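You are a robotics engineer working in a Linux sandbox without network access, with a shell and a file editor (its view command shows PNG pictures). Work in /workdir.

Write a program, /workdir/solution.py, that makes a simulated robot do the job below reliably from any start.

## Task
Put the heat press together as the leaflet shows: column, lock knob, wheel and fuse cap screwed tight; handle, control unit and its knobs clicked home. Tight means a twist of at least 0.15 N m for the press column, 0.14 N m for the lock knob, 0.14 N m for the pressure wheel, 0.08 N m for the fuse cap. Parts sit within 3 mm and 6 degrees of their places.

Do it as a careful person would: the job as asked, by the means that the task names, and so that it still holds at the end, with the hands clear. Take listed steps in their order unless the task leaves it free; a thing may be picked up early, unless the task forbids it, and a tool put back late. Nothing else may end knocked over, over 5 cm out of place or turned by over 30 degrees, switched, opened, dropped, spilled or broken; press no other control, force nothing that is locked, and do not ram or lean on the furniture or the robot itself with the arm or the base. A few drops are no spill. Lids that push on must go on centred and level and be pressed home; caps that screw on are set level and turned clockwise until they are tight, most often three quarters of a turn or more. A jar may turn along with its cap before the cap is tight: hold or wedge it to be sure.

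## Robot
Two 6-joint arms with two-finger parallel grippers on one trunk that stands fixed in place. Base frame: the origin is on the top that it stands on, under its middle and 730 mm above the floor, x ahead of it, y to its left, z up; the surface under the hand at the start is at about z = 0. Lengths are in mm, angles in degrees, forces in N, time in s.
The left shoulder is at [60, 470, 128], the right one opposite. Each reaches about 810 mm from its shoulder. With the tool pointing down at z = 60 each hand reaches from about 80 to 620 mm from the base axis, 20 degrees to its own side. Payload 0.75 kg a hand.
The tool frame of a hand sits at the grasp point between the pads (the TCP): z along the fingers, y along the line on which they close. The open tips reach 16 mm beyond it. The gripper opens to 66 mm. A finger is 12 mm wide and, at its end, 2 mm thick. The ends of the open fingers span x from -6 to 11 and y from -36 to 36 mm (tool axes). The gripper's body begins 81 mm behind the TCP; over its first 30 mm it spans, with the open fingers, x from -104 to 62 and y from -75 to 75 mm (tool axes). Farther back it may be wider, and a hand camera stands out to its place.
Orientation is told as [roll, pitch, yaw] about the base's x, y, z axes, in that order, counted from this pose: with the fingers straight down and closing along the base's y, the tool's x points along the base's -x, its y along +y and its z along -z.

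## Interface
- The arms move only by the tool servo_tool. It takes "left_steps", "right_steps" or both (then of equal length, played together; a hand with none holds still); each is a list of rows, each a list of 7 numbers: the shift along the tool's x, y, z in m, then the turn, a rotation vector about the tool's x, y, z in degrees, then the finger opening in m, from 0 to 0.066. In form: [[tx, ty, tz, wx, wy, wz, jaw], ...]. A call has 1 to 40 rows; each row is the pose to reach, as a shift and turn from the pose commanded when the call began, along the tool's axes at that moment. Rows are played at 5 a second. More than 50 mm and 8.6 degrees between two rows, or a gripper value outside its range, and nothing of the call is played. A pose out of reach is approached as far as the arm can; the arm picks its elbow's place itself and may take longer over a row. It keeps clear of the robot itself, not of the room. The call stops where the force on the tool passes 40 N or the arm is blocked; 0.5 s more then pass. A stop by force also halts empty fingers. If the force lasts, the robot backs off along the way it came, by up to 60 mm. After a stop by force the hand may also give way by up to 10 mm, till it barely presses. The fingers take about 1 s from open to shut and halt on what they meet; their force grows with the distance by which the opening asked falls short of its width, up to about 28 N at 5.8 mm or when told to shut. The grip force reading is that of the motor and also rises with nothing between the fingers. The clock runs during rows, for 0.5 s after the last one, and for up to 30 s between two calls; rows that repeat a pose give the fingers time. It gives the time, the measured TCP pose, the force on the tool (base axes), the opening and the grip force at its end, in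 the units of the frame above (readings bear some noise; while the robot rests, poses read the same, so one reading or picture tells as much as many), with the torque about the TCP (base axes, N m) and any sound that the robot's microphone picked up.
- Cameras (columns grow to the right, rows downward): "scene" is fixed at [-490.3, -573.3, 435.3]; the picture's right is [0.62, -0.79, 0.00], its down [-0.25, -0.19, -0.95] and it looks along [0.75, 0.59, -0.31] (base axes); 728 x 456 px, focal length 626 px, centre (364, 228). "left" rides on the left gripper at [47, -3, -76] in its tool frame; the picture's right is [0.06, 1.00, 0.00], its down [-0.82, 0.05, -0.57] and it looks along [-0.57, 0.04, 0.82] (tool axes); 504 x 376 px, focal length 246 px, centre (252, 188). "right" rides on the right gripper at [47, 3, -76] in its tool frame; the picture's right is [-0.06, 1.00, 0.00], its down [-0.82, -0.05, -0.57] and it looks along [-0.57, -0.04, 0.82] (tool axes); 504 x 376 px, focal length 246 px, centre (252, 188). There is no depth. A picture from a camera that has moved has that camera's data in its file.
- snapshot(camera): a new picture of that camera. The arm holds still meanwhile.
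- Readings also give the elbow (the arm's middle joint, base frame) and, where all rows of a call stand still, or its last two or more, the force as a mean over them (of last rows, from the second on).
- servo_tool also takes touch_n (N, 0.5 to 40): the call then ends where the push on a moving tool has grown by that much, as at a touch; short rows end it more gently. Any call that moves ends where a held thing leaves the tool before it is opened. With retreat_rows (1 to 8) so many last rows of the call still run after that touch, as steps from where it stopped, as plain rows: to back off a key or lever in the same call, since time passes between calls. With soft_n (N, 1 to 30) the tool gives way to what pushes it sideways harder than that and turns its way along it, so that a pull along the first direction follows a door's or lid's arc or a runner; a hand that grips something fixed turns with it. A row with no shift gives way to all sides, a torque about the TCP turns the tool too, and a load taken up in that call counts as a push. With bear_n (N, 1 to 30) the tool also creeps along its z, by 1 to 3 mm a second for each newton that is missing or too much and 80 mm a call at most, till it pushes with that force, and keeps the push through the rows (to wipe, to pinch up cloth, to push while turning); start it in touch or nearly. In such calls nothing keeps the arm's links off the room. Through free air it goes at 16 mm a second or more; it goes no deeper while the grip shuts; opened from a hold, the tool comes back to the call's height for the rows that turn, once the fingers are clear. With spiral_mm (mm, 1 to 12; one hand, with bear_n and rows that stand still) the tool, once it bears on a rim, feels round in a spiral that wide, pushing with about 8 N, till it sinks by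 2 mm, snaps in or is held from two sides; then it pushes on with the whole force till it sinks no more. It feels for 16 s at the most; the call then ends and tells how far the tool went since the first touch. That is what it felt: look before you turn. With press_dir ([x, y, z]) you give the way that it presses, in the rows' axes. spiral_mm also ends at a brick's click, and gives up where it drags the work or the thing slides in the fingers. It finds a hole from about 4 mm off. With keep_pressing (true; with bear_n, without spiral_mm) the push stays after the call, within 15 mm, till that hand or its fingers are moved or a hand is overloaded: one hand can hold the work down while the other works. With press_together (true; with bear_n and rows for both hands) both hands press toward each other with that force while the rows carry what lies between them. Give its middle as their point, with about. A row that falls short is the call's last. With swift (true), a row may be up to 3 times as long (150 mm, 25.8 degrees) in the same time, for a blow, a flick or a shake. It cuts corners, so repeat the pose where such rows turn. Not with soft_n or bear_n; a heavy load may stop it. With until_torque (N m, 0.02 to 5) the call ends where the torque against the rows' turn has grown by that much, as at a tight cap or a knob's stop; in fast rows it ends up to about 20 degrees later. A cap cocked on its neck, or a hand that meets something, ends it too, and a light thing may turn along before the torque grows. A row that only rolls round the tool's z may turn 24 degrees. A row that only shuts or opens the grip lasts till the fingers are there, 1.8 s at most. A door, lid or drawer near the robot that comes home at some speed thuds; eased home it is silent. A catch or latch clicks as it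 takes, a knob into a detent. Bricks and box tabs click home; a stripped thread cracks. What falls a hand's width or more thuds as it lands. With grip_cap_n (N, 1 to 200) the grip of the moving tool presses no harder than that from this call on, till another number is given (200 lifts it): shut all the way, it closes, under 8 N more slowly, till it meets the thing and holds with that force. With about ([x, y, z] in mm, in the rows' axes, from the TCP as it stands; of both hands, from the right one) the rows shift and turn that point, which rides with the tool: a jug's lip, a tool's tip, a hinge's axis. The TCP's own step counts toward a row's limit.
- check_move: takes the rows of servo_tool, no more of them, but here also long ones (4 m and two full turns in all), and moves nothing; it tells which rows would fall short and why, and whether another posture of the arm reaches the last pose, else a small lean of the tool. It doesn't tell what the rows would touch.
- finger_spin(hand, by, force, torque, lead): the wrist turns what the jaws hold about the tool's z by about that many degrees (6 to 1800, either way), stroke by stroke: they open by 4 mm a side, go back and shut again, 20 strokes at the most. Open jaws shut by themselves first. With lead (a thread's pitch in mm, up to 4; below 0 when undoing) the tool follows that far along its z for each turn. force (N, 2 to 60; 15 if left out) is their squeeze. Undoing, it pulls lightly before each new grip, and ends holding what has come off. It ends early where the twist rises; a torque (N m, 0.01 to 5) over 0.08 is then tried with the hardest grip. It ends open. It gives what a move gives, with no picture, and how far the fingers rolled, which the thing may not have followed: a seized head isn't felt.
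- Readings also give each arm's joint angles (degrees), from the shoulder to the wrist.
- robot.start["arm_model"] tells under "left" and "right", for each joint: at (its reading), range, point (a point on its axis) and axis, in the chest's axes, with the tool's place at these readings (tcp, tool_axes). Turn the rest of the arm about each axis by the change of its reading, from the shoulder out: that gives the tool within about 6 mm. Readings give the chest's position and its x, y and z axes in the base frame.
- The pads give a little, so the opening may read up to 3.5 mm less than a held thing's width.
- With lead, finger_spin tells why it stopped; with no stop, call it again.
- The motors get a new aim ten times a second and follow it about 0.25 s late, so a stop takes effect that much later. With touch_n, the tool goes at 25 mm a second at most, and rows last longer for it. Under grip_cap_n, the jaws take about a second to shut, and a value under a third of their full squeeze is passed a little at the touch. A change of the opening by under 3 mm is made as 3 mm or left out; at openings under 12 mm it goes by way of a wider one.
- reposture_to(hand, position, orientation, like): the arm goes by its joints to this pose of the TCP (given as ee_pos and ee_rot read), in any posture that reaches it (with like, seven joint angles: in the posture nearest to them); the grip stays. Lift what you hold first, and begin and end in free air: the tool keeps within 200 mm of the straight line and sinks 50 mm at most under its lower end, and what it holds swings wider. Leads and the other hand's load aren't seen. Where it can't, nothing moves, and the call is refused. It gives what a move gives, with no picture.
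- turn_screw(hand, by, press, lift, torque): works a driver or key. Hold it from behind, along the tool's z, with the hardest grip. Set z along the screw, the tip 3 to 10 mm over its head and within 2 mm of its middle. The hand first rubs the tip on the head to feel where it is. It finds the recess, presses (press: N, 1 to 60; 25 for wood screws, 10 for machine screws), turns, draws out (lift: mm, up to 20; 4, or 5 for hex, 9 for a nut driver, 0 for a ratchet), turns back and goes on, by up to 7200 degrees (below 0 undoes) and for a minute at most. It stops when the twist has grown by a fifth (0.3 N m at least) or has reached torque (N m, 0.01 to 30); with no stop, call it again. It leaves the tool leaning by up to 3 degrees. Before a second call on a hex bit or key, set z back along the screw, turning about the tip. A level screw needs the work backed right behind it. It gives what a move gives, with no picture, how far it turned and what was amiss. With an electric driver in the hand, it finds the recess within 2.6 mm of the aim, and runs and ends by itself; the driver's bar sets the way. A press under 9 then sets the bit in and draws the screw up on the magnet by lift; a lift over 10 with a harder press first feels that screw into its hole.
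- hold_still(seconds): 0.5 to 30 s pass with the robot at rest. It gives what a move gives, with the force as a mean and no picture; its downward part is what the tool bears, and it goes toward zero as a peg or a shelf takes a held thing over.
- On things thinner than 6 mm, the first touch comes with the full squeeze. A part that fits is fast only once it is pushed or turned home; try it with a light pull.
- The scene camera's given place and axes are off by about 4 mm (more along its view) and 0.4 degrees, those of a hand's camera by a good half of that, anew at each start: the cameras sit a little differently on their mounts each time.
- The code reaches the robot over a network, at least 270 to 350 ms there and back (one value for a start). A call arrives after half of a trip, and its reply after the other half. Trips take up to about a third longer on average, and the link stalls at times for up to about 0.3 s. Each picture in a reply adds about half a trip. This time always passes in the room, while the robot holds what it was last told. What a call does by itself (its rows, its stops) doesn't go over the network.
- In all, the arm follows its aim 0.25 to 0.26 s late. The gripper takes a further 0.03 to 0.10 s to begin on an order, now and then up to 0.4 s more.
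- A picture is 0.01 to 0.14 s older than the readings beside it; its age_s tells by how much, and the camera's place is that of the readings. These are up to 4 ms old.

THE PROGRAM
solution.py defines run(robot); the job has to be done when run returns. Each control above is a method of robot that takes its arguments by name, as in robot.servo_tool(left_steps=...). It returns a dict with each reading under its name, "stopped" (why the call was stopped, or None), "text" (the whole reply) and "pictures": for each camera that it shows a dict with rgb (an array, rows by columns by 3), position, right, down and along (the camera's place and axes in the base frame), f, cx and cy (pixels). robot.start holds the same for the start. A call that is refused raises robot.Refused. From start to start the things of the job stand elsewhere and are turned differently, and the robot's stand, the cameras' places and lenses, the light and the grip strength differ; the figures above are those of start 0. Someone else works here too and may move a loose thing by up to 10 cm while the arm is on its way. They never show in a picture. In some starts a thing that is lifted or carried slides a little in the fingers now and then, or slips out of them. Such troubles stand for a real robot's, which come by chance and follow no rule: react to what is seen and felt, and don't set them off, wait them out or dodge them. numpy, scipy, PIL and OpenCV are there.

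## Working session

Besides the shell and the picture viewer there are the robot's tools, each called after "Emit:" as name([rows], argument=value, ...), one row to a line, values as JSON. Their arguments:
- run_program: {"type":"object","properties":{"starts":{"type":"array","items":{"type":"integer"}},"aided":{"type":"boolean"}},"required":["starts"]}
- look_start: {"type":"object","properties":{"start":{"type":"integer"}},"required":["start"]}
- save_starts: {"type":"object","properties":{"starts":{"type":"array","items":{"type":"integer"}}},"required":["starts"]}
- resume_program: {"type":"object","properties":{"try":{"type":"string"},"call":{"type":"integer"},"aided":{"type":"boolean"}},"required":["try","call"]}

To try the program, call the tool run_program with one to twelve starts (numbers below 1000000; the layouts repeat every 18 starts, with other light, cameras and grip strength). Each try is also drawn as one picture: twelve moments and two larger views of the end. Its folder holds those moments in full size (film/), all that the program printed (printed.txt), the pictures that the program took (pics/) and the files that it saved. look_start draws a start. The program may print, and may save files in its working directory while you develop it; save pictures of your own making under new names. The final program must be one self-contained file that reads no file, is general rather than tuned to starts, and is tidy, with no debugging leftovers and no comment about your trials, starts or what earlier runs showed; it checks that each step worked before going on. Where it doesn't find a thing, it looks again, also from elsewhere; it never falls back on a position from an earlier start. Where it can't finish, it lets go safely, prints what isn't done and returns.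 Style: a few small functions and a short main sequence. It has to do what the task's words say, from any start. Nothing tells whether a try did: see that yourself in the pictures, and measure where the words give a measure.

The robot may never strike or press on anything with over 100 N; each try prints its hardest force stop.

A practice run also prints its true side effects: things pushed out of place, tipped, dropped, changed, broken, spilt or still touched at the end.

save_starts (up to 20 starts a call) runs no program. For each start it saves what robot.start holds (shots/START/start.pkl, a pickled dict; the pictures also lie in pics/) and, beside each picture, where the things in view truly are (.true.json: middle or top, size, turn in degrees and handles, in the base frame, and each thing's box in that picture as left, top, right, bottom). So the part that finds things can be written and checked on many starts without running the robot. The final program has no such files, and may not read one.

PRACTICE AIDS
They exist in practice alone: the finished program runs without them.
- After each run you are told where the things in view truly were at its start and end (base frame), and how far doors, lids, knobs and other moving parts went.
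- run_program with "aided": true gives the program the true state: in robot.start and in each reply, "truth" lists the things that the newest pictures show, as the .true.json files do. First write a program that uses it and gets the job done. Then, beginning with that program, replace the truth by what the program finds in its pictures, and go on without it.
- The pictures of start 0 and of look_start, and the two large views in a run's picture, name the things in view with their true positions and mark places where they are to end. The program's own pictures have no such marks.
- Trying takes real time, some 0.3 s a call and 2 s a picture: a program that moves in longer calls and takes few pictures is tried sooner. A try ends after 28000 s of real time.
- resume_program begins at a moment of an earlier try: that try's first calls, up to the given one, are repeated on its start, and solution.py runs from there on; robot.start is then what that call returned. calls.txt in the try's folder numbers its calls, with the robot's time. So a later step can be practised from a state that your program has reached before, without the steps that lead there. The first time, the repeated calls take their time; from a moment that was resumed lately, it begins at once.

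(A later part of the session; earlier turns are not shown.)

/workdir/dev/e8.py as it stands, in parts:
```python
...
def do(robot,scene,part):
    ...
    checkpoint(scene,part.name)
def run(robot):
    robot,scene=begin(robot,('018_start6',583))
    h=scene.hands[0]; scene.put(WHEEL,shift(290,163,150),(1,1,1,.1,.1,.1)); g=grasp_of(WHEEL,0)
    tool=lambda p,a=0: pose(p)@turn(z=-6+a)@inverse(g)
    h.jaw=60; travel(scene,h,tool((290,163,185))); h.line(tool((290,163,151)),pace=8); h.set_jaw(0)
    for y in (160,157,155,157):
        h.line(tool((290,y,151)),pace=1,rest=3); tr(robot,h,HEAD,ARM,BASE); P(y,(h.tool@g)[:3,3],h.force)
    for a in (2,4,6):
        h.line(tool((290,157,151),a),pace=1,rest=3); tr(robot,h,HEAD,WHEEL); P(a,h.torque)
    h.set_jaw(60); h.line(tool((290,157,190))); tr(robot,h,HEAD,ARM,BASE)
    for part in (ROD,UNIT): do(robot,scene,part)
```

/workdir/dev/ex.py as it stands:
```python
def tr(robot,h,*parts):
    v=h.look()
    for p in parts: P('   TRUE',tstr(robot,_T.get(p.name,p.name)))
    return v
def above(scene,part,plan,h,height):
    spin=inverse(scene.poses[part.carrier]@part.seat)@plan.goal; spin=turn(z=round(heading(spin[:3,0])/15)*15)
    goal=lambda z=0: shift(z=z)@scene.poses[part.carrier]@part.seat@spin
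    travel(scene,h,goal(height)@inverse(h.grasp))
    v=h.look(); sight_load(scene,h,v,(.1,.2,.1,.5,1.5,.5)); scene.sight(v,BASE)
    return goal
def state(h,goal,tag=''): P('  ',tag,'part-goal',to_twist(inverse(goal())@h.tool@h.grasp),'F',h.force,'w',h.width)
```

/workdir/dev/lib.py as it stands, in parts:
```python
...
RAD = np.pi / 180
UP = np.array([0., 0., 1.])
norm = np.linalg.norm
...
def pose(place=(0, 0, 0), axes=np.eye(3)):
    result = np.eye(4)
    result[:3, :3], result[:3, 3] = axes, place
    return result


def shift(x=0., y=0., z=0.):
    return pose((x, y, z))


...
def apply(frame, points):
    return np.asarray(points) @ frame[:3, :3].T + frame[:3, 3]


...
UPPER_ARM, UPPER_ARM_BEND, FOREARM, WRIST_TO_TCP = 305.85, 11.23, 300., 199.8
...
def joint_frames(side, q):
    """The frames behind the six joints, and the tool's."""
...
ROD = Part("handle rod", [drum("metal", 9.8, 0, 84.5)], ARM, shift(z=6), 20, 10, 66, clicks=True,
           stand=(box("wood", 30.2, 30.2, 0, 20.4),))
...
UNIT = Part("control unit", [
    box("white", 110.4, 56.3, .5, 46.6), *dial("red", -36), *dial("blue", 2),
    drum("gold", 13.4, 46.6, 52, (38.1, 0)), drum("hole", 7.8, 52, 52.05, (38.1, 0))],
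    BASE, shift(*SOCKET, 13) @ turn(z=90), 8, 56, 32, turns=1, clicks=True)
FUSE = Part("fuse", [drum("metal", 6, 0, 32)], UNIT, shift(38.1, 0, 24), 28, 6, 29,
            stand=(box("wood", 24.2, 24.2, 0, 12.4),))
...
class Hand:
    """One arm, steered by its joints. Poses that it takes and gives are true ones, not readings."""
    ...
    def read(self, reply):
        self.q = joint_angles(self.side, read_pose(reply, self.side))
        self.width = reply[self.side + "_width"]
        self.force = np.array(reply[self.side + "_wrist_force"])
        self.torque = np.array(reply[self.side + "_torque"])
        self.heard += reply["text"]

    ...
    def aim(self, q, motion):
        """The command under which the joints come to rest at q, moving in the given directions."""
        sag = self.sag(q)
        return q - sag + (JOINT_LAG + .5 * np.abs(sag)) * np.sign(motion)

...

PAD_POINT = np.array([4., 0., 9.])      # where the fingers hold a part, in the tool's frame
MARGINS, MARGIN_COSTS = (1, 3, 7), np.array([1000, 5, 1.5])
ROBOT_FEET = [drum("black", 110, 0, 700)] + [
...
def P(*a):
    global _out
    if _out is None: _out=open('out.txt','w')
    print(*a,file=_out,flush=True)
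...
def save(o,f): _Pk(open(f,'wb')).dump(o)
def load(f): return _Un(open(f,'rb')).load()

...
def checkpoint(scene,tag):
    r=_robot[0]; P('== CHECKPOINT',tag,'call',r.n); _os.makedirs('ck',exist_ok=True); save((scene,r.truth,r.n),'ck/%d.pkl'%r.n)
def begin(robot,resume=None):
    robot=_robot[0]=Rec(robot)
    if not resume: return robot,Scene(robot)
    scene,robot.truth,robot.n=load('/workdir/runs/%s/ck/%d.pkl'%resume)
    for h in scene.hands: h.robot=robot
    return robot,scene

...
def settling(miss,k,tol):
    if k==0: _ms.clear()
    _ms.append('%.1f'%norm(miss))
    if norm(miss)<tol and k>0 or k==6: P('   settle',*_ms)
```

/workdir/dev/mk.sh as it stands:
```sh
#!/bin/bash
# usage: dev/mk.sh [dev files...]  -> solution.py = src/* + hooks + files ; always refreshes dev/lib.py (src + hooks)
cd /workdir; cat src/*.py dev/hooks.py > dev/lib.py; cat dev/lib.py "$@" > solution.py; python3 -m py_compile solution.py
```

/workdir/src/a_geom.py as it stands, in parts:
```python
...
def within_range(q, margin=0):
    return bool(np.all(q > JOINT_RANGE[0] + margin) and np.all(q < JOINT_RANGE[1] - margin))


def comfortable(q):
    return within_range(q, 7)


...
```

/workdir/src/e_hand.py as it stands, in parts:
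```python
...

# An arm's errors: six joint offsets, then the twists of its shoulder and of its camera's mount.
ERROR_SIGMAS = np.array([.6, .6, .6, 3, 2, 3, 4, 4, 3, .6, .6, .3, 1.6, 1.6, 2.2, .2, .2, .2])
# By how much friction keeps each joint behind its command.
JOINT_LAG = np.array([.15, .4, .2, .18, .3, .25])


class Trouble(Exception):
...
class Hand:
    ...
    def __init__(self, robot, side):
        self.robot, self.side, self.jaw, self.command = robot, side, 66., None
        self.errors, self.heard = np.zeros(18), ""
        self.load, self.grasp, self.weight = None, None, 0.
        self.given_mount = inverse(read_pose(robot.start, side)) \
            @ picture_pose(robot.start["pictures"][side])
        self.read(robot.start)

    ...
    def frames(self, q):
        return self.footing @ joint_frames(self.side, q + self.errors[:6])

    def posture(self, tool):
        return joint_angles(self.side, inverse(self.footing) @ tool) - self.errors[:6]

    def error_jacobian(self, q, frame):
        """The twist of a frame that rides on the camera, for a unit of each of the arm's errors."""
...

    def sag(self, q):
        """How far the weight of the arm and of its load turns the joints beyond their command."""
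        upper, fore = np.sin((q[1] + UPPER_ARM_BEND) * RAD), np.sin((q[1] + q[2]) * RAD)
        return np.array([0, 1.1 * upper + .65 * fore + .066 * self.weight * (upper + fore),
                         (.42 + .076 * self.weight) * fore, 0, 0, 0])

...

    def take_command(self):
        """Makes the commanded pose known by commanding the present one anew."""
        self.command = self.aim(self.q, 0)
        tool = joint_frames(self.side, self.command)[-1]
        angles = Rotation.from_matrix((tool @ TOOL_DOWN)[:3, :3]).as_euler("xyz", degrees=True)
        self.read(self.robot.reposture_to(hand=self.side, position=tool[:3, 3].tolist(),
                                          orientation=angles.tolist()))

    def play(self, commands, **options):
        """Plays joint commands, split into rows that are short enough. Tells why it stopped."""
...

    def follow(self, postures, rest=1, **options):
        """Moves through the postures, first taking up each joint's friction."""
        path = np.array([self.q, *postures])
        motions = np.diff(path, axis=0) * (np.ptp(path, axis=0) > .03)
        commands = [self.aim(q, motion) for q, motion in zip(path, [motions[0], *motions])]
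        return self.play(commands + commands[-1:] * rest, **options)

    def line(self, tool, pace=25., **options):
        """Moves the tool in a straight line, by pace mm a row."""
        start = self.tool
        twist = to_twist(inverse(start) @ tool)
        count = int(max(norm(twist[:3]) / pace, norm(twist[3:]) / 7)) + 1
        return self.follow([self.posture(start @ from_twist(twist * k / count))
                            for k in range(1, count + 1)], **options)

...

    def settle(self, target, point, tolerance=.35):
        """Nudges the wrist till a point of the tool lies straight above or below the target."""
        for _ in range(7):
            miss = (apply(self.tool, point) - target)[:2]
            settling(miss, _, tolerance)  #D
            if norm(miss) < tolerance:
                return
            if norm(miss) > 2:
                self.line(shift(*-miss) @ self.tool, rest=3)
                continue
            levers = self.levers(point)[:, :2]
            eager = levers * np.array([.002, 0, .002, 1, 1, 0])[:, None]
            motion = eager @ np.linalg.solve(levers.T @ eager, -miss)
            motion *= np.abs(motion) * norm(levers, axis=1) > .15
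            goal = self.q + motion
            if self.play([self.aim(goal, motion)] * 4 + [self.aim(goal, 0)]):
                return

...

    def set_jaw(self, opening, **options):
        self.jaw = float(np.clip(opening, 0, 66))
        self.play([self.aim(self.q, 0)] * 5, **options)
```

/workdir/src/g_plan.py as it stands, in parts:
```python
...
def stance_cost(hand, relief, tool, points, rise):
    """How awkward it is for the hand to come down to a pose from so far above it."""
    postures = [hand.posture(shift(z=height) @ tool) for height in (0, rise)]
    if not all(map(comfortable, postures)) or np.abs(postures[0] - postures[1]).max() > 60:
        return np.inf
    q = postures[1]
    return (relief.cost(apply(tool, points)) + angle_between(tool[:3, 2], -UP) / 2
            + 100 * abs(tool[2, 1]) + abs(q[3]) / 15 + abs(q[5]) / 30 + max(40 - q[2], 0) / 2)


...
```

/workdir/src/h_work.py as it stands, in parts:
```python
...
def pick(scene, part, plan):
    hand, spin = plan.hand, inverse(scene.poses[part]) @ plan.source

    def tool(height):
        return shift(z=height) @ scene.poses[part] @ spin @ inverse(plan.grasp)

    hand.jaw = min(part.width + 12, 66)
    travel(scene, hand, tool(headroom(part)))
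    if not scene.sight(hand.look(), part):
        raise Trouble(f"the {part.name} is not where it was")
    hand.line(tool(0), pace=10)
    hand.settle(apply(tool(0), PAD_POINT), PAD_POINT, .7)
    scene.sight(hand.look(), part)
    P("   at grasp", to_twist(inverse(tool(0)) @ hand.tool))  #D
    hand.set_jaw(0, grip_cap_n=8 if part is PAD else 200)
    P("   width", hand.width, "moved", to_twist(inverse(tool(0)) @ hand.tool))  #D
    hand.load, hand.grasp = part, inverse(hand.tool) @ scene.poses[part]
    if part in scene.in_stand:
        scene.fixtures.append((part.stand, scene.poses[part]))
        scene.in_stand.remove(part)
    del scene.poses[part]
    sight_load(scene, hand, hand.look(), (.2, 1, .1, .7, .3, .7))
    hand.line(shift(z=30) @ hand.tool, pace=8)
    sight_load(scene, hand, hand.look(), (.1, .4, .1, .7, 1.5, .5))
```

```bash
cd /workdir
python3 - <<'E'
s=open('src/a_geom.py').read()
s=s.replace("return within_range(q, 7)","return within_range(q, np.array([7, 5, 15, 7, 7, 7]))")
open('src/a_geom.py','w').write(s)
s=open('src/g_plan.py').read()
s=s.replace("max(40 - q[2], 0) / 2","max(50 - q[2], 0) / 2")
open('src/g_plan.py','w').write(s)
s=open('dev/e8.py').read()
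s=s.replace("    for part in (ROD,UNIT): do(robot,scene,part)","    checkpoint(scene,'centred')\n    for part in (ROD,UNIT,FUSE): do(robot,scene,part)")
open('dev/e8.py','w').write(s)
E
dev/mk.sh dev/aid.py dev/ex.py dev/e8.py
```

```text
(no output)
```

Emit:
resume_program(try="018_start6", call=583, aided=true)

```text
start 6: the program crashed; ended at 1239 s after 29 calls; force stops 0; side effects: lp lever is still touched; picture: runs/020_start6/film.png
truly, at the start (base frame, mm): heat press base middle [330.0, 112.0, 25.0], turned -96.0 degrees; lower platen middle [265.0, 425.0, 15.0], turned 15.0 degrees; silicone pad middle [320.0, 335.0, 11.0], turned -4.0 degrees; heater head middle [400.0, 442.0, 54.0], turned -90.0 degrees; coil spring middle [50.0, 328.0, 13.0], turned 47.0 degrees; spacer tube middle [109.0, 264.0, 40.0], turned 29.0 degrees; press arm middle [475.0, 417.0, 18.0], turned 0.0 degrees; press column middle [465.0, 298.0, 73.0], turned -90.0 degrees; lock knob middle [52.0, -92.0, 12.0], turned -155.0 degrees; pressure wheel middle [264.0, -93.0, 17.0], turned 34.0 degrees; handle rod middle [460.0, -285.0, 48.0], turned -90.0 degrees; handle grip middle [124.0, -290.0, 13.0], turned -98.0 degrees; control unit middle [425.0, -125.0, 34.0], turned -90.0 degrees; heat knob middle [331.0, -108.0, 13.0], turned 50.0 degrees; time knob middle [369.0, -180.0, 13.0], turned -19.0 degrees; fuse cap middle [488.0, -369.0, 7.0], turned -140.0 degrees
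truly, at the end (base frame, mm): heat press base middle [330.0, 112.0, 25.0], turned -96.0 degrees; lower platen middle [290.0, 157.0, 50.0], turned -95.0 degrees; silicone pad middle [290.0, 156.0, 62.0], turned -95.0 degrees; heater head middle [289.0, 158.0, 117.0], turned -97.0 degrees; spacer tube middle [399.0, 145.0, 85.0], turned -37.0 degrees; press arm middle [344.0, 151.0, 137.0], turned -96.0 degrees; fuse middle [385.0, -285.0, 21.0], turned -90.0 degrees; press column middle [399.0, 145.0, 99.0], turned -66.0 degrees; lock knob middle [399.0, 145.0, 163.0], turned -79.0 degrees; pressure wheel middle [289.0, 158.0, 162.0], turned -96.0 degrees; handle rod middle [459.0, -287.0, 78.0], turned -90.0 degrees; handle grip middle [124.0, -290.0, 13.0], turned -98.0 degrees; control unit middle [425.0, -125.0, 34.0], turned -90.0 degrees; heat knob middle [331.0, -108.0, 13.0], turned 50.0 degrees; time knob middle [369.0, -180.0, 13.0], turned -19.0 degrees; fuse cap middle [488.0, -369.0, 7.0], turned -140.0 degrees
Traceback (most recent call last):
  File "solution.py", line 1083, in run
    for part in (ROD,UNIT,FUSE): do(robot,scene,part)
                                 ~~^^^^^^^^^^^^^^^^^^
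  File "solution.py", line 1054, in do
    goal=above(scene,part,plan,h,part.travel+18); z=lambda: (inverse(goal())@h.tool@h.grasp)[2,3]
  File "solution.py", line 1022, in above
    travel(scene,h,goal(height)@inverse(h.grasp))
    ~~~~~~^^^^^^^^^^^^^^^^^^^^^^^^^^^^^^^^^^^^^^^
  File "solution.py", line 766, in travel
    raise Trouble(f"the {hand.side} hand cannot get there")
<run_path>.Trouble: the right hand cannot get there
```

```bash
cd /workdir; sed -n '/centred/,$p' runs/020_start6/out.txt
```

```text
== CHECKPOINT centred call 603
##### handle rod right cost 62 lean 50
 606 see handle rod q0.94 n35 d[ 0.9  0.9 -1.6 -0.   0.1 -0. ] err [ 1.4 -1.4 -0.8] tilt 0/0.0
 608 see handle rod q0.81 n138 d[-0.8 -0.8 -1.5  0.   0.2 -0.3] err [ 1.6 -1.2 -0.8] tilt 0/0.1
   at grasp [-1.27  0.93 -0.41 -0.1   0.37 -0.02]
   width 8.8 moved [-0.14  0.4  -0.11 -0.16  0.41 -0.16]
 610 load handle rod q0.82 n84 d[-0.2  0.2 -0.1  0.3  0.4  0. ] err [ 0.5 -0.8 -0.2] tilt 1/0.8
 612 load handle rod q0.92 n84 d[ 0.2  0.4 -0.   0.3 -0.1 -0. ] err [ 1.1 -1.5  0.4] tilt 1/0.8
```

```bash
cd /workdir; sed -i 's/part, inverse(hand.tool) @ scene.poses\[part\]$/part, inverse(hand.tool) @ scene.poses[part] @ spin/' src/h_work.py; python3 - <<'E'
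s=open('dev/e8.py').read()
s=s[:s.index('def run(')]+'''def run(robot):
    robot,scene=begin(robot,('020_start6',603))
    try:
        for part in (ROD,UNIT,FUSE): do(robot,scene,part)
    except Exception:
        import traceback; P(traceback.format_exc())
'''
open('dev/e8.py','w').write(s)
E
dev/mk.sh dev/aid.py dev/ex.py dev/e8.py
```

```text
(no output)
```

Emit:
resume_program(try="020_start6", call=603, aided=true)

```text
start 6: the program ran to its end; ended at 1448 s after 117 calls; force stops 0; side effects: none; picture: runs/021_start6/film.png
truly, at the start (base frame, mm): heat press base middle [330.0, 112.0, 25.0], turned -96.0 degrees; lower platen middle [265.0, 425.0, 15.0], turned 15.0 degrees; silicone pad middle [320.0, 335.0, 11.0], turned -4.0 degrees; heater head middle [400.0, 442.0, 54.0], turned -90.0 degrees; coil spring middle [50.0, 328.0, 13.0], turned 47.0 degrees; spacer tube middle [109.0, 264.0, 40.0], turned 29.0 degrees; press arm middle [475.0, 417.0, 18.0], turned 0.0 degrees; press column middle [465.0, 298.0, 73.0], turned -90.0 degrees; lock knob middle [52.0, -92.0, 12.0], turned -155.0 degrees; pressure wheel middle [264.0, -93.0, 17.0], turned 34.0 degrees; handle rod middle [460.0, -285.0, 48.0], turned -90.0 degrees; handle grip middle [124.0, -290.0, 13.0], turned -98.0 degrees; control unit middle [425.0, -125.0, 34.0], turned -90.0 degrees; heat knob middle [331.0, -108.0, 13.0], turned 50.0 degrees; time knob middle [369.0, -180.0, 13.0], turned -19.0 degrees; fuse cap middle [488.0, -369.0, 7.0], turned -140.0 degrees
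truly, at the end (base frame, mm): heat press base middle [330.0, 112.0, 25.0], turned -96.0 degrees; lower platen middle [290.0, 157.0, 50.0], turned -96.0 degrees; silicone pad middle [290.0, 157.0, 62.0], turned -96.0 degrees; heater head middle [290.0, 160.0, 117.0], turned -97.0 degrees; coil spring middle [290.0, 160.0, 111.0], turned -69.0 degrees; spacer tube middle [399.0, 145.0, 85.0], turned -37.0 degrees; press arm middle [345.0, 153.0, 137.0], turned -98.0 degrees; fuse middle [349.0, 33.0, 79.0], turned -97.0 degrees; press column middle [399.0, 145.0, 99.0], turned -66.0 degrees; lock knob middle [399.0, 145.0, 163.0], turned -79.0 degrees; pressure wheel middle [290.0, 160.0, 162.0], turned -96.0 degrees; handle rod middle [344.0, 153.0, 175.0], turned -171.0 degrees; handle grip middle [124.0, -290.0, 13.0], turned -98.0 degrees; control unit middle [312.0, 36.0, 42.0], turned -96.0 degrees; heat knob middle [331.0, -108.0, 13.0], turned 50.0 degrees; time knob middle [369.0, -180.0, 13.0], turned -19.0 degrees
```

```bash
cd /workdir; cat runs/021_start6/out.txt
```

```text
##### handle rod right cost 62 lean 50
 606 see handle rod q0.94 n35 d[ 0.9  0.8 -1.4 -0.   0.1  0. ] err [ 1.2 -1.2 -0.8] tilt 0/0.0
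 608 see handle rod q0.85 n136 d[-0.6 -0.5 -1.4  0.1  0.3 -0.2] err [ 1.7 -1.2 -0.8] tilt 0/0.1
   at grasp [-1.95  0.85 -0.8  -0.15  0.46 -0.1 ]
   width 8.8 moved [-0.44  0.24 -0.44 -0.33  0.48 -0.22]
 610 load handle rod q0.86 n83 d[-0.  -0.3  0.  -0.4  0.  -0. ] err [ 0.3 -0.6  0.2] tilt 1/0.7
 612 load handle rod q0.93 n81 d[-0.2 -0.1  0.  -0.1  0.2 -0. ] err [ 0.7 -1.1  1. ] tilt 1/0.7
 614 load handle rod q0.86 n84 d[ 0.4  0.  -0.   0.  -0.3 -0. ] err [-1.1 -1.4  0.6] tilt 0/0.4
 614 see base q0.00 n0 d[0. 0. 0. 0. 0. 0.] err [ 0.1 -0.3 -1. ] tilt 0/0.1
   droop 1.7
   settle 1.6 1.2 1.0 0.6 1.2 0.3
   peck 0 from 29.6 part-goal [-1.09  0.28 15.65  0.01  1.54  0.25] F [-4.5 -9.6 -1.7] w 8.8
   TRUE handle rod [345.0, 152.0, 189.0] yaw -171.0 tilt 2 z [146.0, 231.0]
   TRUE press arm [344.0, 151.0, 137.0] yaw -96.0 tilt 0 z [124.0, 151.0]
   [632 servo_tool t=1278.4] heard: snap
   13:6.4(4) 10:4.2(3) 7:2.6(4) 4:2.5(4) 1:2.4(5) -2:2.4(8) -5:1.9(15) -8:1.9(10) -11:2.0(12) -14:0.8(10)
    part-goal [ 3.48  0.95  0.82 -0.41 -1.8   0.35] F [-1.8 -1.1  9.8] w 8.8
   TRUE handle rod [345.0, 153.0, 175.0] yaw -171.0 tilt 1 z [132.0, 217.0]
   TRUE press arm [345.0, 153.0, 137.0] yaw -98.0 tilt 1 z [124.0, 151.0]
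   TRUE handle rod [344.0, 153.0, 175.0] yaw -171.0 tilt 0 z [132.0, 217.0]
 636 see handle rod q0.98 n56 d[ 0.1 -0.6 -1.5 -0.4 -0.5  0. ] err [-0.5 -0.8 -0.4] tilt 0/2.2
== CHECKPOINT handle rod call 636
##### control unit right cost 23 lean 0
 639 see control unit q0.88 n449 d[ 0.6 -1.   0.   0.1  0.2  0. ] err [ 0.6 -1.  -0.7] tilt 0/0.1
   settle 1.2 1.2 1.3 0.2
 644 see control unit q0.88 n593 d[0.3 0.2 0.3 0.2 0.  0. ] err [ 0.7 -0.9 -0.7] tilt 0/0.2
   at grasp [-1.24  0.75 -1.54  0.05 -0.16 -0.04]
   width 55.6 moved [-0.17 -0.34 -1.39 -0.1   0.03  0.03]
 646 load control unit q0.90 n583 d[ 0.9  0.4 -0.1 -0.   0.  -0. ] err [ 0.7 -1.2 -0.6] tilt 0/0.5
 648 load control unit q0.86 n582 d[-0.  -0.1 -0.1 -0.1  0.  -0.1] err [ 0.8 -0.6  0. ] tilt 1/0.8
 650 load control unit q0.89 n582 d[ 0.   0.2 -0.   0.2 -0.   0. ] err [ 0.4 -0.8 -0.4] tilt 0/0.4
 650 see base q0.80 n4 d[-0.  -0.  -0.1  0.   0.   0. ] err [ 0.1 -0.3 -1. ] tilt 0/0.1
   droop 1.2
   settle 0.7 0.6 0.4 1.5 0.6 0.9 1.0
   peck 0 from 16.5 part-goal [ 0.55  0.01  6.66 -0.55  0.11  0.1 ] F [ -7.6 -15.8   0.2] w 55.6
   TRUE control unit [311.0, 36.0, 48.0] yaw -96.0 tilt 1 z [19.0, 77.0]
   TRUE heat press base [330.0, 112.0, 25.0] yaw -96.0 tilt 0 z [0.0, 49.0]
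   settle 1.6 1.4 1.4 1.1 1.8 1.0 0.3
   peck 1 from 7.6 part-goal [-0.49  0.1   7.11 -0.14  0.6   0.4 ] F [ 4.   9.5 11. ] w 55.6
   settle 0.7 1.5 1.2 1.2 1.2 1.3 1.2
   peck 2 from 2.1 part-goal [1.35 0.54 2.25 0.45 0.61 0.04] F [ 6.2 12.1 -3.5] w 55.6
   [682 servo_tool t=1376.0] heard: snap
   -1:0.6(7) -4:0.5(14) -7:0.4(12) -10:0.3(19) -13:-0.5(11) -16:-0.7(14)
    part-goal [ 2.21  1.23 -0.69  0.95 -0.58 -0.04] F [ -8.3 -22.1  13.6] w 55.6
   TRUE control unit [312.0, 36.0, 42.0] yaw -96.0 tilt 0 z [13.0, 70.0]
   TRUE heat press base [330.0, 112.0, 25.0] yaw -96.0 tilt 0 z [0.0, 49.0]
   TRUE control unit [312.0, 36.0, 42.0] yaw -96.0 tilt 0 z [13.0, 70.0]
 687 see control unit q0.87 n482 d[-0.6 -0.1  0.3 -0.9  0.3 -0. ] err [ 0.3 -1.  -0.8] tilt 0/0.4
== CHECKPOINT control unit call 687
##### fuse right cost 100 lean 70
 690 see fuse q0.83 n58 d[ 0.6  0.1 -1.6 -0.  -0.  -0.1] err [ 0.9 -2.2 -0.1] tilt 0/0.0
   settle 1.0 0.8 0.8 0.6
 695 see fuse q0.81 n115 d[-2.3 -1.4 -0.7 -0.  -0.  -0.2] err [ 0.8 -1.9 -0.1] tilt 0/0.0
   at grasp [-1.69  1.33 -1.32 -0.4  -0.24 -0.59]
   width 4.9 moved [-0.84 -0.04 -1.29 -0.5  -0.05 -0.63]
 697 load fuse q0.47 n52 d[ 0.  -0.4 -0.  -0.1 -0.  -0. ] err [ 0.9 -2.   0.8] tilt 2/0.3
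 699 load fuse q0.76 n53 d[-0.1 -0.6 -0.  -0.4  0.2 -0.1] err [ 0.5 -1.9  1. ] tilt 2/0.5
 701 load fuse q0.76 n45 d[-0.3  0.1 -0.   0.1  0.5  0. ] err [-0.4 -2.4  0.5] tilt 2/0.5
 701 see base q0.85 n39 d[ 0.  -0.5 -0.2 -0.1 -0.1  0.1] err [ 0.1 -0.3 -1. ] tilt 0/0.1
   droop 0.4
   settle 0.6 1.3 0.3
   peck 0 from 32.9 part-goal [-0.61 -0.16 26.86 -0.06  1.11  0.2 ] F [-6.4 -7.1  5.5] w 4.9
   TRUE fuse [349.0, 33.0, 80.0] yaw -96.0 tilt 1 z [64.0, 96.0]
   TRUE control unit [312.0, 36.0, 42.0] yaw -96.0 tilt 0 z [13.0, 70.0]
   settle 0.8 0.6 0.5 0.7 0.8 0.7 0.2
   peck 1 from 33.3 part-goal [-0.93  0.28 26.15 -1.23  0.77  1.27] F [-9.6 -9.7  5.5] w 4.9
   23:25.8(6) 20:25.5(8)
    part-goal [ 0.5  -1.43 25.55 -0.52 -0.32  0.04] F [ 0.6 -1.6  7.7] w 4.9
   TRUE fuse [349.0, 33.0, 79.0] yaw -97.0 tilt 2 z [63.0, 95.0]
   TRUE control unit [312.0, 36.0, 42.0] yaw -96.0 tilt 0 z [13.0, 70.0]
   TRUE fuse [349.0, 33.0, 79.0] yaw -97.0 tilt 2 z [63.0, 95.0]
 720 see fuse q0.80 n14 d[ 0.5  0.6 -1.3 -0.1 -0.1 -0. ] err [ 0.6 -1.8 -0.2] tilt 2/1.4
== CHECKPOINT fuse call 720
```

```bash
cd /workdir
ls runs/021_start6/o runs/021_start6/pics | tr '\n' ' '; python3 dev/mont.py runs/021_start6/o/06{14_load*,50_load*,90*,95*,99*} runs/021_start6/o/07{01_load*,20*} runs/021_start6/pics/7{0[2-9],1?}*.png -c 3 -s .7 -r
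```

```text
runs/021_start6/o: 0606_see_rod.jpg 0608_see_rod.jpg 0610_load_rod.jpg 0612_load_rod.jpg 0614_load_rod.jpg 0614_see_base.jpg 0636_see_rod.jpg 0639_see_unit.jpg 0644_see_unit.jpg 0646_load_unit.jpg 0648_load_unit.jpg 0650_load_unit.jpg 0650_see_base.jpg 0687_see_unit.jpg 0690_see_fuse.jpg 0695_see_fuse.jpg 0697_load_fuse.jpg 0699_load_fuse.jpg 0701_load_fuse.jpg 0701_see_base.jpg 0720_see_fuse.jpg  runs/021_start6/pics: 668_left.json 668_left.png 671_right.json 671_right.png 673_right.json 673_right.png 675_right.json 675_right.png 677_right.json 677_right.png 679_right.json 679_right.png 688_right.json 688_right.png 699_right.json 699_right.png 702_right.json 702_right.png 705_right.json 705_right.png 710_right.json 710_right.png 712_right.json 712_right.png 714_right.json 714_right.png 716_right.json 716_right.png 727_right.json 727_right.png 751_right.json 751_right.png 754_right.json 754_right.png 758_right.json 758_right.png 763_right.json 763_right.png 765_right.json 765_right.png 767_right.json 767_right.png 769_right.json 769_right.png 774_right.json 774_right.png 785_right.json 785_right.png 788_right.json 788_right.png 
```

```bash
cd /workdir; head -3 runs/021_start6/calls.txt; sed -n '600,608p' runs/021_start6/calls.txt; tail -3 runs/021_start6/calls.txt; wc -l runs/01[5-9]_start6/calls.txt; python3 dev/mont.py runs/021_start6/o/06{14_load*,50_load*,90*,95*,99*} runs/021_start6/o/07{01_load*,20*} runs/021_start6/pics/7{74,85}*.png -c 3 -s 1 -r --crop 0,0,756,450 >/dev/null; python3 - <<'E'
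from PIL import Image
im=Image.open('/workdir/view/m.png'); im.resize((im.width*2//3,im.height*2//3),Image.LANCZOS).save('/workdir/view/m.png')
E
```

```text
1 0.9 s reposture_to
2 4.2 s servo_tool
3 5.4 s reposture_to
600 1215.5 s snapshot
601 1217.5 s servo_tool
602 1219.2 s servo_tool
603 1219.6 s snapshot
604 1223.8 s servo_tool
605 1230.3 s servo_tool
606 1230.6 s snapshot
607 1233.1 s servo_tool
608 1233.5 s snapshot
718 1445.3 s servo_tool
719 1447.2 s servo_tool
720 1447.6 s snapshot
  243 runs/015_start6/calls.txt
  322 runs/016_start6/calls.txt
  432 runs/017_start6/calls.txt
  593 runs/018_start6/calls.txt
  612 runs/019_start6/calls.txt
 2202 total
```

View /workdir/view/m.png

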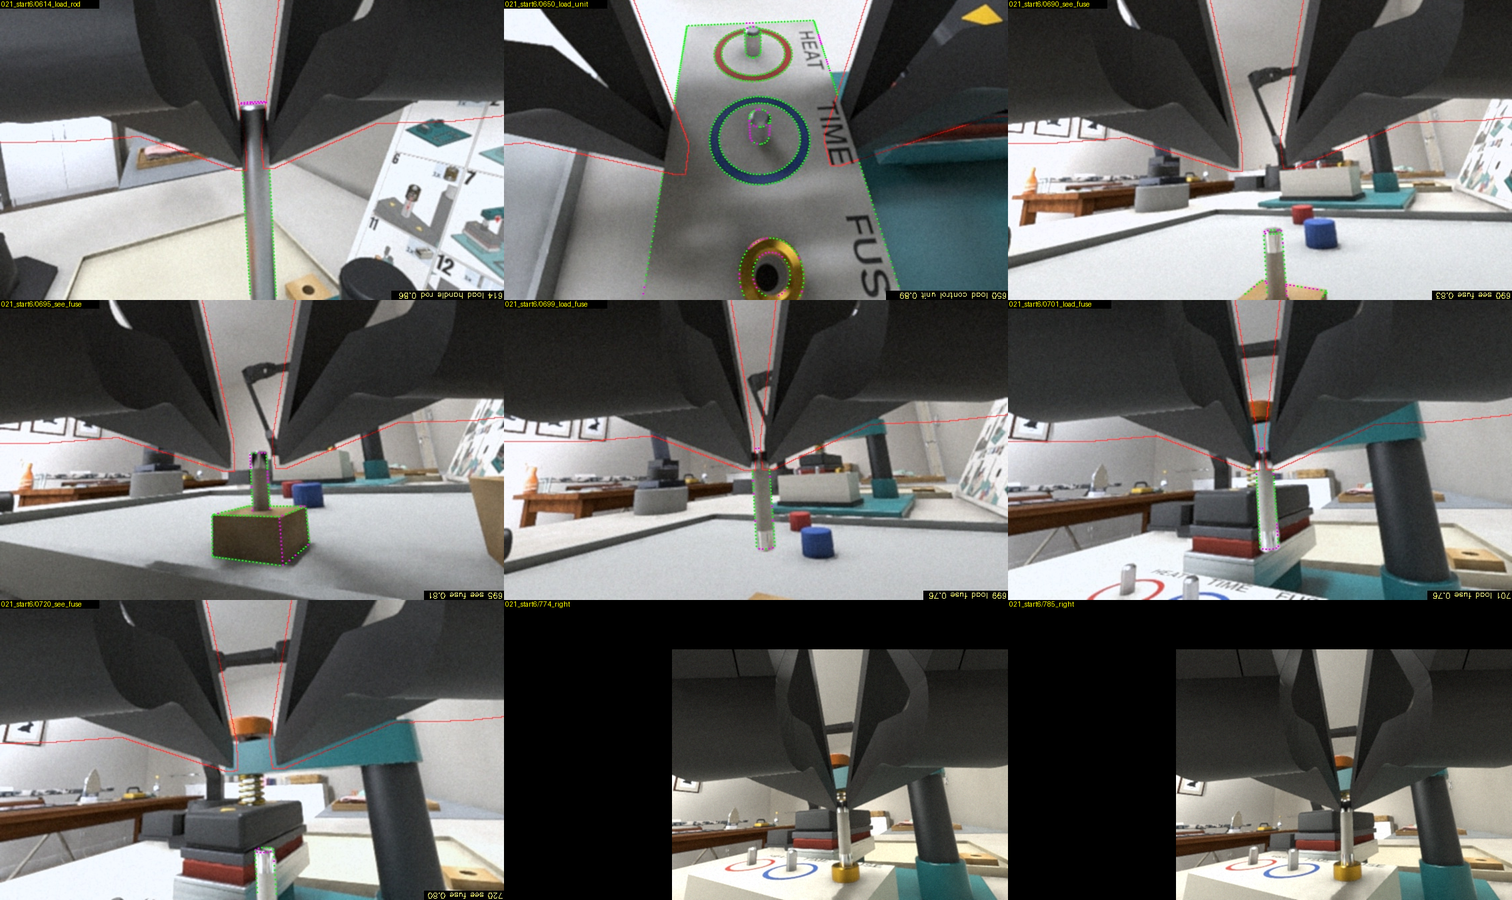

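```bash
cd /workdir; cat dev/plot.py | head -20; cat > /tmp/v.py <<'E'
import sys,glob; sys.path.insert(0,'/workdir/dev')
from lib import *
R=[]
for f in sorted(glob.glob('runs/0*/plays.txt')):
    A=np.loadtxt(f,ndmin=2)
    for s in (-1,1):
        B=A[A[:,1]==s]
        for a,b in zip(B,B[1:]): R.append(np.r_[int(f[5:8]),b,a[15:21]])
R=np.array(R); run,n,s,ld=R[:,:4].T; c0,c1,q,qp=R[:,4:10],R[:,10:16],R[:,16:22],R[:,22:28]
up=np.sin((q[:,1]+11.23)*RAD); fo=np.sin((q[:,1]+q[:,2])*RAD); wr=np.array([ (lambda F:F[-1][:3,2]@F[0][:3,0])(joint_frames('right',x)) for x in q])
for j in range(6):
  for d in (1,-1):
    v=(c1-c0)[:,j]; m=(v*d>.15)&((q-qp)[:,j]*d>.6)&np.isin(ld,[0,6,8,9,10,13])
    if j in (1,2):
        X=np.c_[np.ones(len(q)),up,fo,wr,np.minimum(abs(v),6)][m]; y=(q-c1)[m,j]; w=np.ones(len(y))
        for _ in range(5): b=np.linalg.lstsq(X*w[:,None],y*w,rcond=None)[0]; r=y-X@b; w=1/np.sqrt(1+(r/.1)**2)
        print('J',j+1,d,m.sum(),b.round(3),'mad',np.median(abs(r)).round(3),np.percentile(r,[5,95]))
    else:
        y=(q-c1)[m,j]; print('J',j+1,d,m.sum(),np.percentile(y,[5,25,50,75,95]), np.polyfit(wr[m],y,1))
h=Hand.__new__(Hand); h.weight=0
for i in np.flatnonzero((run==18)&(n>452)&(n<481)): print(int(n[i]),'moved',(q-qp)[i,1:3],'q-c',(q-c1)[i,1:3],'band J2',[(q[i]-h.aim(q[i],k))[1].round(2) for k in (1,-1)],'J3',[(q[i]-h.aim(q[i],k))[2].round(2) for k in (1,-1)])
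E
python3 /tmp/v.py
```

```text
import numpy as np,cv2
from PIL import Image
def panel(series,title='',w=400,h=260,line=False):
    im=np.full((h,w,3),255,np.uint8); X=np.concatenate([s[0] for s in series]);Y=np.concatenate([s[1] for s in series])
    x0,x1,y0,y1=X.min(),X.max()+1e-9,Y.min(),Y.max()+1e-9
    f=lambda x,y:(int(40+(x-x0)/(x1-x0)*(w-50)),int(h-20-(y-y0)/(y1-y0)*(h-40)))
    cv2.line(im,f(x0,0),f(x1,0),(200,200,200));cv2.line(im,f(0,y0),f(0,y1),(200,200,200))
    for (x,y),c in zip(series,[(220,0,0),(0,0,220),(0,150,0),(200,120,0),(150,0,150),(0,0,0)]*3):
        for a,b in zip(x,y): cv2.circle(im,f(a,b),2,c,-1)
        if line: cv2.polylines(im,[np.array([f(a,b) for a,b in zip(x,y)])],False,c)
    for t,p in ((title,(60,12)),('%.2f'%y1,(0,25)),('%.2f'%y0,(0,h-22)),('%.2f'%x0,(30,h-4)),('%.2f'%x1,(w-50,h-4))): cv2.putText(im,t,p,0,.4,(0,0,0))
    return im
def grid(ims,cols,out='view/m.png'):
    ims=list(ims)
    while len(ims)%cols: ims.append(ims[0]*0)
    Image.fromarray(np.vstack([np.hstack(ims[i:i+cols]) for i in range(0,len(ims),cols)])).save(out)
J 1 1 13 [-0.23 -0.17 -0.07 -0.03  0.48] [-0.04 -0.01]
J 1 -1 16 [0.04 0.24 0.37 0.57 1.43] [0.58 0.5 ]
J 2 1 52 [-0.47  0.4   0.45 -0.24 -0.01] mad 0.188 [-1.08  0.6 ]
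J 2 -1 55 [-4.57  2.85  5.48 -3.42  0.16] mad 0.226 [-2.36  0.93]
J 3 1 87 [-1.25 -0.16  1.52 -0.31 -0.08] mad 0.14 [-0.4   0.49]
J 3 -1 65 [ 6.16 -1.17 -5.96 -0.82  0.21] mad 0.807 [-5.74  1.54]
J 4 1 25 [-0.63 -0.43  0.03  1.88  2.18] [1.96 0.69]
J 4 -1 13 [-0.18 -0.04  0.09  0.26  1.82] [0.76 0.41]
J 5 1 47 [-1.   -0.44 -0.23 -0.11  0.42] [ 0.3  -0.22]
J 5 -1 66 [-0.2  -0.03  0.16  0.37  0.78] [0.35 0.19]
J 6 1 47 [-1.01 -0.45 -0.27 -0.17  0.05] [-2.31 -0.57]
J 6 -1 108 [0.   0.17 0.3  0.45 2.01] [-0.2   0.39]
453 moved [ 44.92 -46.14] q-c [-1.01  3.05] band J2 [np.float64(0.41), np.float64(2.84)] J3 [np.float64(0.01), np.float64(0.83)]
455 moved [2.66 1.93] q-c [0.54 0.29] band J2 [np.float64(0.42), np.float64(2.87)] J3 [np.float64(0.01), np.float64(0.83)]
456 moved [ 0.07 -0.34] q-c [1.71 0.08] band J2 [np.float64(0.42), np.float64(2.87)] J3 [np.float64(0.01), np.float64(0.83)]
457 moved [0.14 0.44] q-c [ 3.72 -0.95] band J2 [np.float64(0.42), np.float64(2.87)] J3 [np.float64(0.01), np.float64(0.83)]
458 moved [-0.01 -0.04] q-c [1.63 0.38] band J2 [np.float64(0.42), np.float64(2.87)] J3 [np.float64(0.01), np.float64(0.83)]
459 moved [-0.05 -0.22] q-c [1.6 0.2] band J2 [np.float64(0.42), np.float64(2.87)] J3 [np.float64(0.01), np.float64(0.83)]
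460 moved [-0.09  0.27] q-c [1.55 0.69] band J2 [np.float64(0.42), np.float64(2.87)] J3 [np.float64(0.01), np.float64(0.83)]
462 moved [ 0.09 -0.36] q-c [ 1.74 -0.07] band J2 [np.float64(0.42), np.float64(2.87)] J3 [np.float64(0.01), np.float64(0.83)]
464 moved [-1.55 -2.21] q-c [2.32 2.42] band J2 [np.float64(0.42), np.float64(2.85)] J3 [np.float64(0.01), np.float64(0.83)]
466 moved [-34.09  30.07] q-c [ 3.01 -0.48] band J2 [np.float64(0.2), np.float64(2.19)] J3 [np.float64(0.01), np.float64(0.83)]
468 moved [-0.39  2.69] q-c [2.64 0.09] band J2 [np.float64(0.19), np.float64(2.18)] J3 [np.float64(0.01), np.float64(0.83)]
469 moved [ 0.   -0.09] q-c [1.19 0.33] band J2 [np.float64(0.19), np.float64(2.18)] J3 [np.float64(0.01), np.float64(0.83)]
470 moved [-0.01  0.04] q-c [1.18 0.46] band J2 [np.float64(0.19), np.float64(2.18)] J3 [np.float64(0.01), np.float64(0.83)]
471 moved [ 0.01 -0.12] q-c [1.2 0.3] band J2 [np.float64(0.19), np.float64(2.18)] J3 [np.float64(0.01), np.float64(0.83)]
472 moved [ 0.04 -0.07] q-c [1.23 0.35] band J2 [np.float64(0.19), np.float64(2.18)] J3 [np.float64(0.01), np.float64(0.83)]
473 moved [0.85 0.13] q-c [0.12 0.55] band J2 [np.float64(0.2), np.float64(2.2)] J3 [np.float64(0.01), np.float64(0.83)]
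475 moved [-1.23  2.49] q-c [ 2.2  -0.04] band J2 [np.float64(0.19), np.float64(2.17)] J3 [np.float64(0.01), np.float64(0.83)]
476 moved [-0.39  0.64] q-c [0.78 0.08] band J2 [np.float64(0.19), np.float64(2.16)] J3 [np.float64(0.01), np.float64(0.83)]
478 moved [0.01 0.12] q-c [1.27 0.34] band J2 [np.float64(0.19), np.float64(2.16)] J3 [np.float64(0.01), np.float64(0.83)]
479 moved [ 0.28 -6.31] q-c [0.55 0.36] band J2 [np.float64(0.19), np.float64(2.17)] J3 [np.float64(0.01), np.float64(0.83)]
```

```bash
cd /workdir; cat /tmp/a.py; cat dev/truth.py; cp -r src src_old_ctx3; python3 - <<'E'
s=open('src/e_hand.py').read()
s=s.replace('''JOINT_LAG = np.array([.15, .4, .2, .18, .3, .25])
''','''JOINT_LAG = np.array([.15, .4, .2, .18, .3, .25])
JOINT_GIVE = np.array([1.33, .216, .252, 5.4, 1.55, 5.5])       # degrees for a N m
''')
s=s.replace('''        self.errors, self.heard = np.zeros(18), ""
        self.load, self.grasp, self.weight = None, None, 0.
''','''        self.errors, self.trim, self.heard = np.zeros(18), np.zeros(6), ""
        self.load, self.grasp = None, None
''')
a=s.index('    def sag(self'); b=s.index('    def take_command')
s=s[:a]+'''    def levers(self, q, point):
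        """How far a point of the tool moves for a degree of each joint."""
        frame = pose(apply(self.frames(q)[-1], point))
        return self.error_jacobian(q, frame)[:3, :6].T

    def give(self, q, point):
        """How far the joints give under a newton that pulls a point of the tool down."""
        return -JOINT_GIVE * self.levers(q, point)[:, 2] / RAD / 1000

    def aim(self, q, motion):
        """The command under which the joints come to rest at q, moving in the given directions."""
        upper, fore = np.sin((q[1] + UPPER_ARM_BEND) * RAD), np.sin((q[1] + q[2]) * RAD)
        sag = np.array([0, 1.1 * upper + .65 * fore, .42 * fore, 0, 0, 0])
        if self.load:
            sag += self.load.weight * self.give(q, PAD_POINT)
        return q + self.trim - sag + (JOINT_LAG + .5 * np.abs(sag)) * np.sign(motion)

'''+s[b:]
s=s.replace("def follow(self, postures, rest=1, **options):","def follow(self, postures, rest=3):")
s=s.replace("return self.play(commands + commands[-1:] * rest, **options)","return self.play(commands + commands[-1:] * rest)")
s=s.replace("def line(self, tool, pace=25., **options):","def line(self, tool, pace=10.):")
s=s.replace("for k in range(1, count + 1)], **options)","for k in range(1, count + 1)])")
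a=s.index('    def settle(self'); b=s.index('    def set_jaw')
s=s[:a]+'''    def lowered(self, q, depth):
        """The posture in which the shoulder alone has taken the tool down by so much."""
        return q - np.eye(6)[1] * depth / self.levers(q, PAD_POINT)[1, 2]

    def dip(self, depth):
        """Lowers the tool by the shoulder alone, so that the other joints stay just as they are."""
        goal = self.lowered(self.q, depth)
        return self.follow(np.linspace(self.q, goal, 3 + int(abs(depth) / 2))[1:])

    def settle(self, target, point, tolerance):
        """Nudges the wrist till a dip would bring a point of the tool down on the target."""
        for _ in range(8):
            levers = self.levers(self.q, point)
            slant = (np.eye(3) - np.outer(UP, levers[1] / levers[1, 2]))[:, :2]
            levers, miss = levers @ slant, (apply(self.tool, point) - target) @ slant
            settling(miss, _, tolerance)  #D
            if norm(miss) < tolerance:
                return
            if norm(miss) > 3:
                self.line(shift(*-miss) @ self.tool)
                continue
            eager = levers * np.array([.002, 0, .002, 1, 1, 0])[:, None]
            motion = eager @ np.linalg.solve(levers.T @ eager + .01 * np.eye(2), -miss)
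            motion *= np.abs(motion) * norm(levers, axis=1) > .15
            goal = self.q + motion
            if self.play([self.aim(goal, motion)] * 4 + [self.aim(goal, 0)]):
                return
            self.trim = np.clip(self.trim + .4 * (goal - self.q), -.6, .6)

    def hover(self, tool, height, point, tolerance):
        """Goes to where a dip by the height will bring the tool to this pose."""
        self.line(self.frames(self.lowered(self.posture(tool), -height))[-1], pace=5)
        self.settle(apply(tool, point), point, tolerance)

    def push(self, point, forces):
        """Presses a point of the tool straight down, harder and harder till something snaps."""
        start, give = self.q, self.give(self.q, point)
        for force in forces:
            if "snap" in self.heard or (self.frames(start)[-1] - self.tool)[2, 3] > 6:
                break
            goal = self.aim(start, give.round(3)) + force * give
            stopped = self.play([*np.linspace(self.command, goal, 4)[1:], goal, goal])
            P("   push", force, self.force, (self.tool - self.frames(start)[-1])[:3, 3])  #D
            if stopped:
                break
        self.play(np.linspace(self.command, self.aim(self.q, 0), 5)[1:])

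'''+s[b:]
s=s.replace('''# An arm's errors''','''PAD_POINT = np.array([4., 0., 9.])      # where the fingers hold a part, in the tool's frame
# An arm's errors''')
open('src/e_hand.py','w').write(s)
E
```

```text
import sys; sys.path.insert(0,'/workdir/dev')
from lib import *
import lib, pickle
from truth import truth
exec(open('/workdir/dev/aid.py').read())
class Rb: Refused=Exception
for s in range(18):
    r=Rb(); r.start=pickle.load(open('/workdir/shots/%d/start.pkl'%s,'rb')); r,scene=begin(r); r.truth=truth(s)
    from_truth(scene)
    for h in scene.hands: h.q=h.posture(park(h))
    out=[]
    for p in LEAFLET_ORDER:
        goal=scene.poses[p.carrier]@p.seat
        if p in scene.poses and p is not GRIP:
            pl=plan_move(scene,p,scene.poses[p],goal,scene.hands); lean=round(angle_between(pl.grasp[:3,2],-UP))
            out.append('%s%2d:%-4.0f'%(pl.hand.side[0],lean,pl.cost))
        else: out.append('   -    ')
        scene.in_stand.discard(p); scene.poses[p]=goal
    if s==0: print('  ',*['%-8s'%p.name.split()[-1] for p in LEAFLET_ORDER])
    print('%2d'%s,*out)
import json,collections
def truth(s):
    T={}
    for c in ['scene','left','right']:
        for t in json.load(open(f'/workdir/shots/{s}/pics/000_{c}.true.json'))['things']: T[t['name']]=t
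    return T
```

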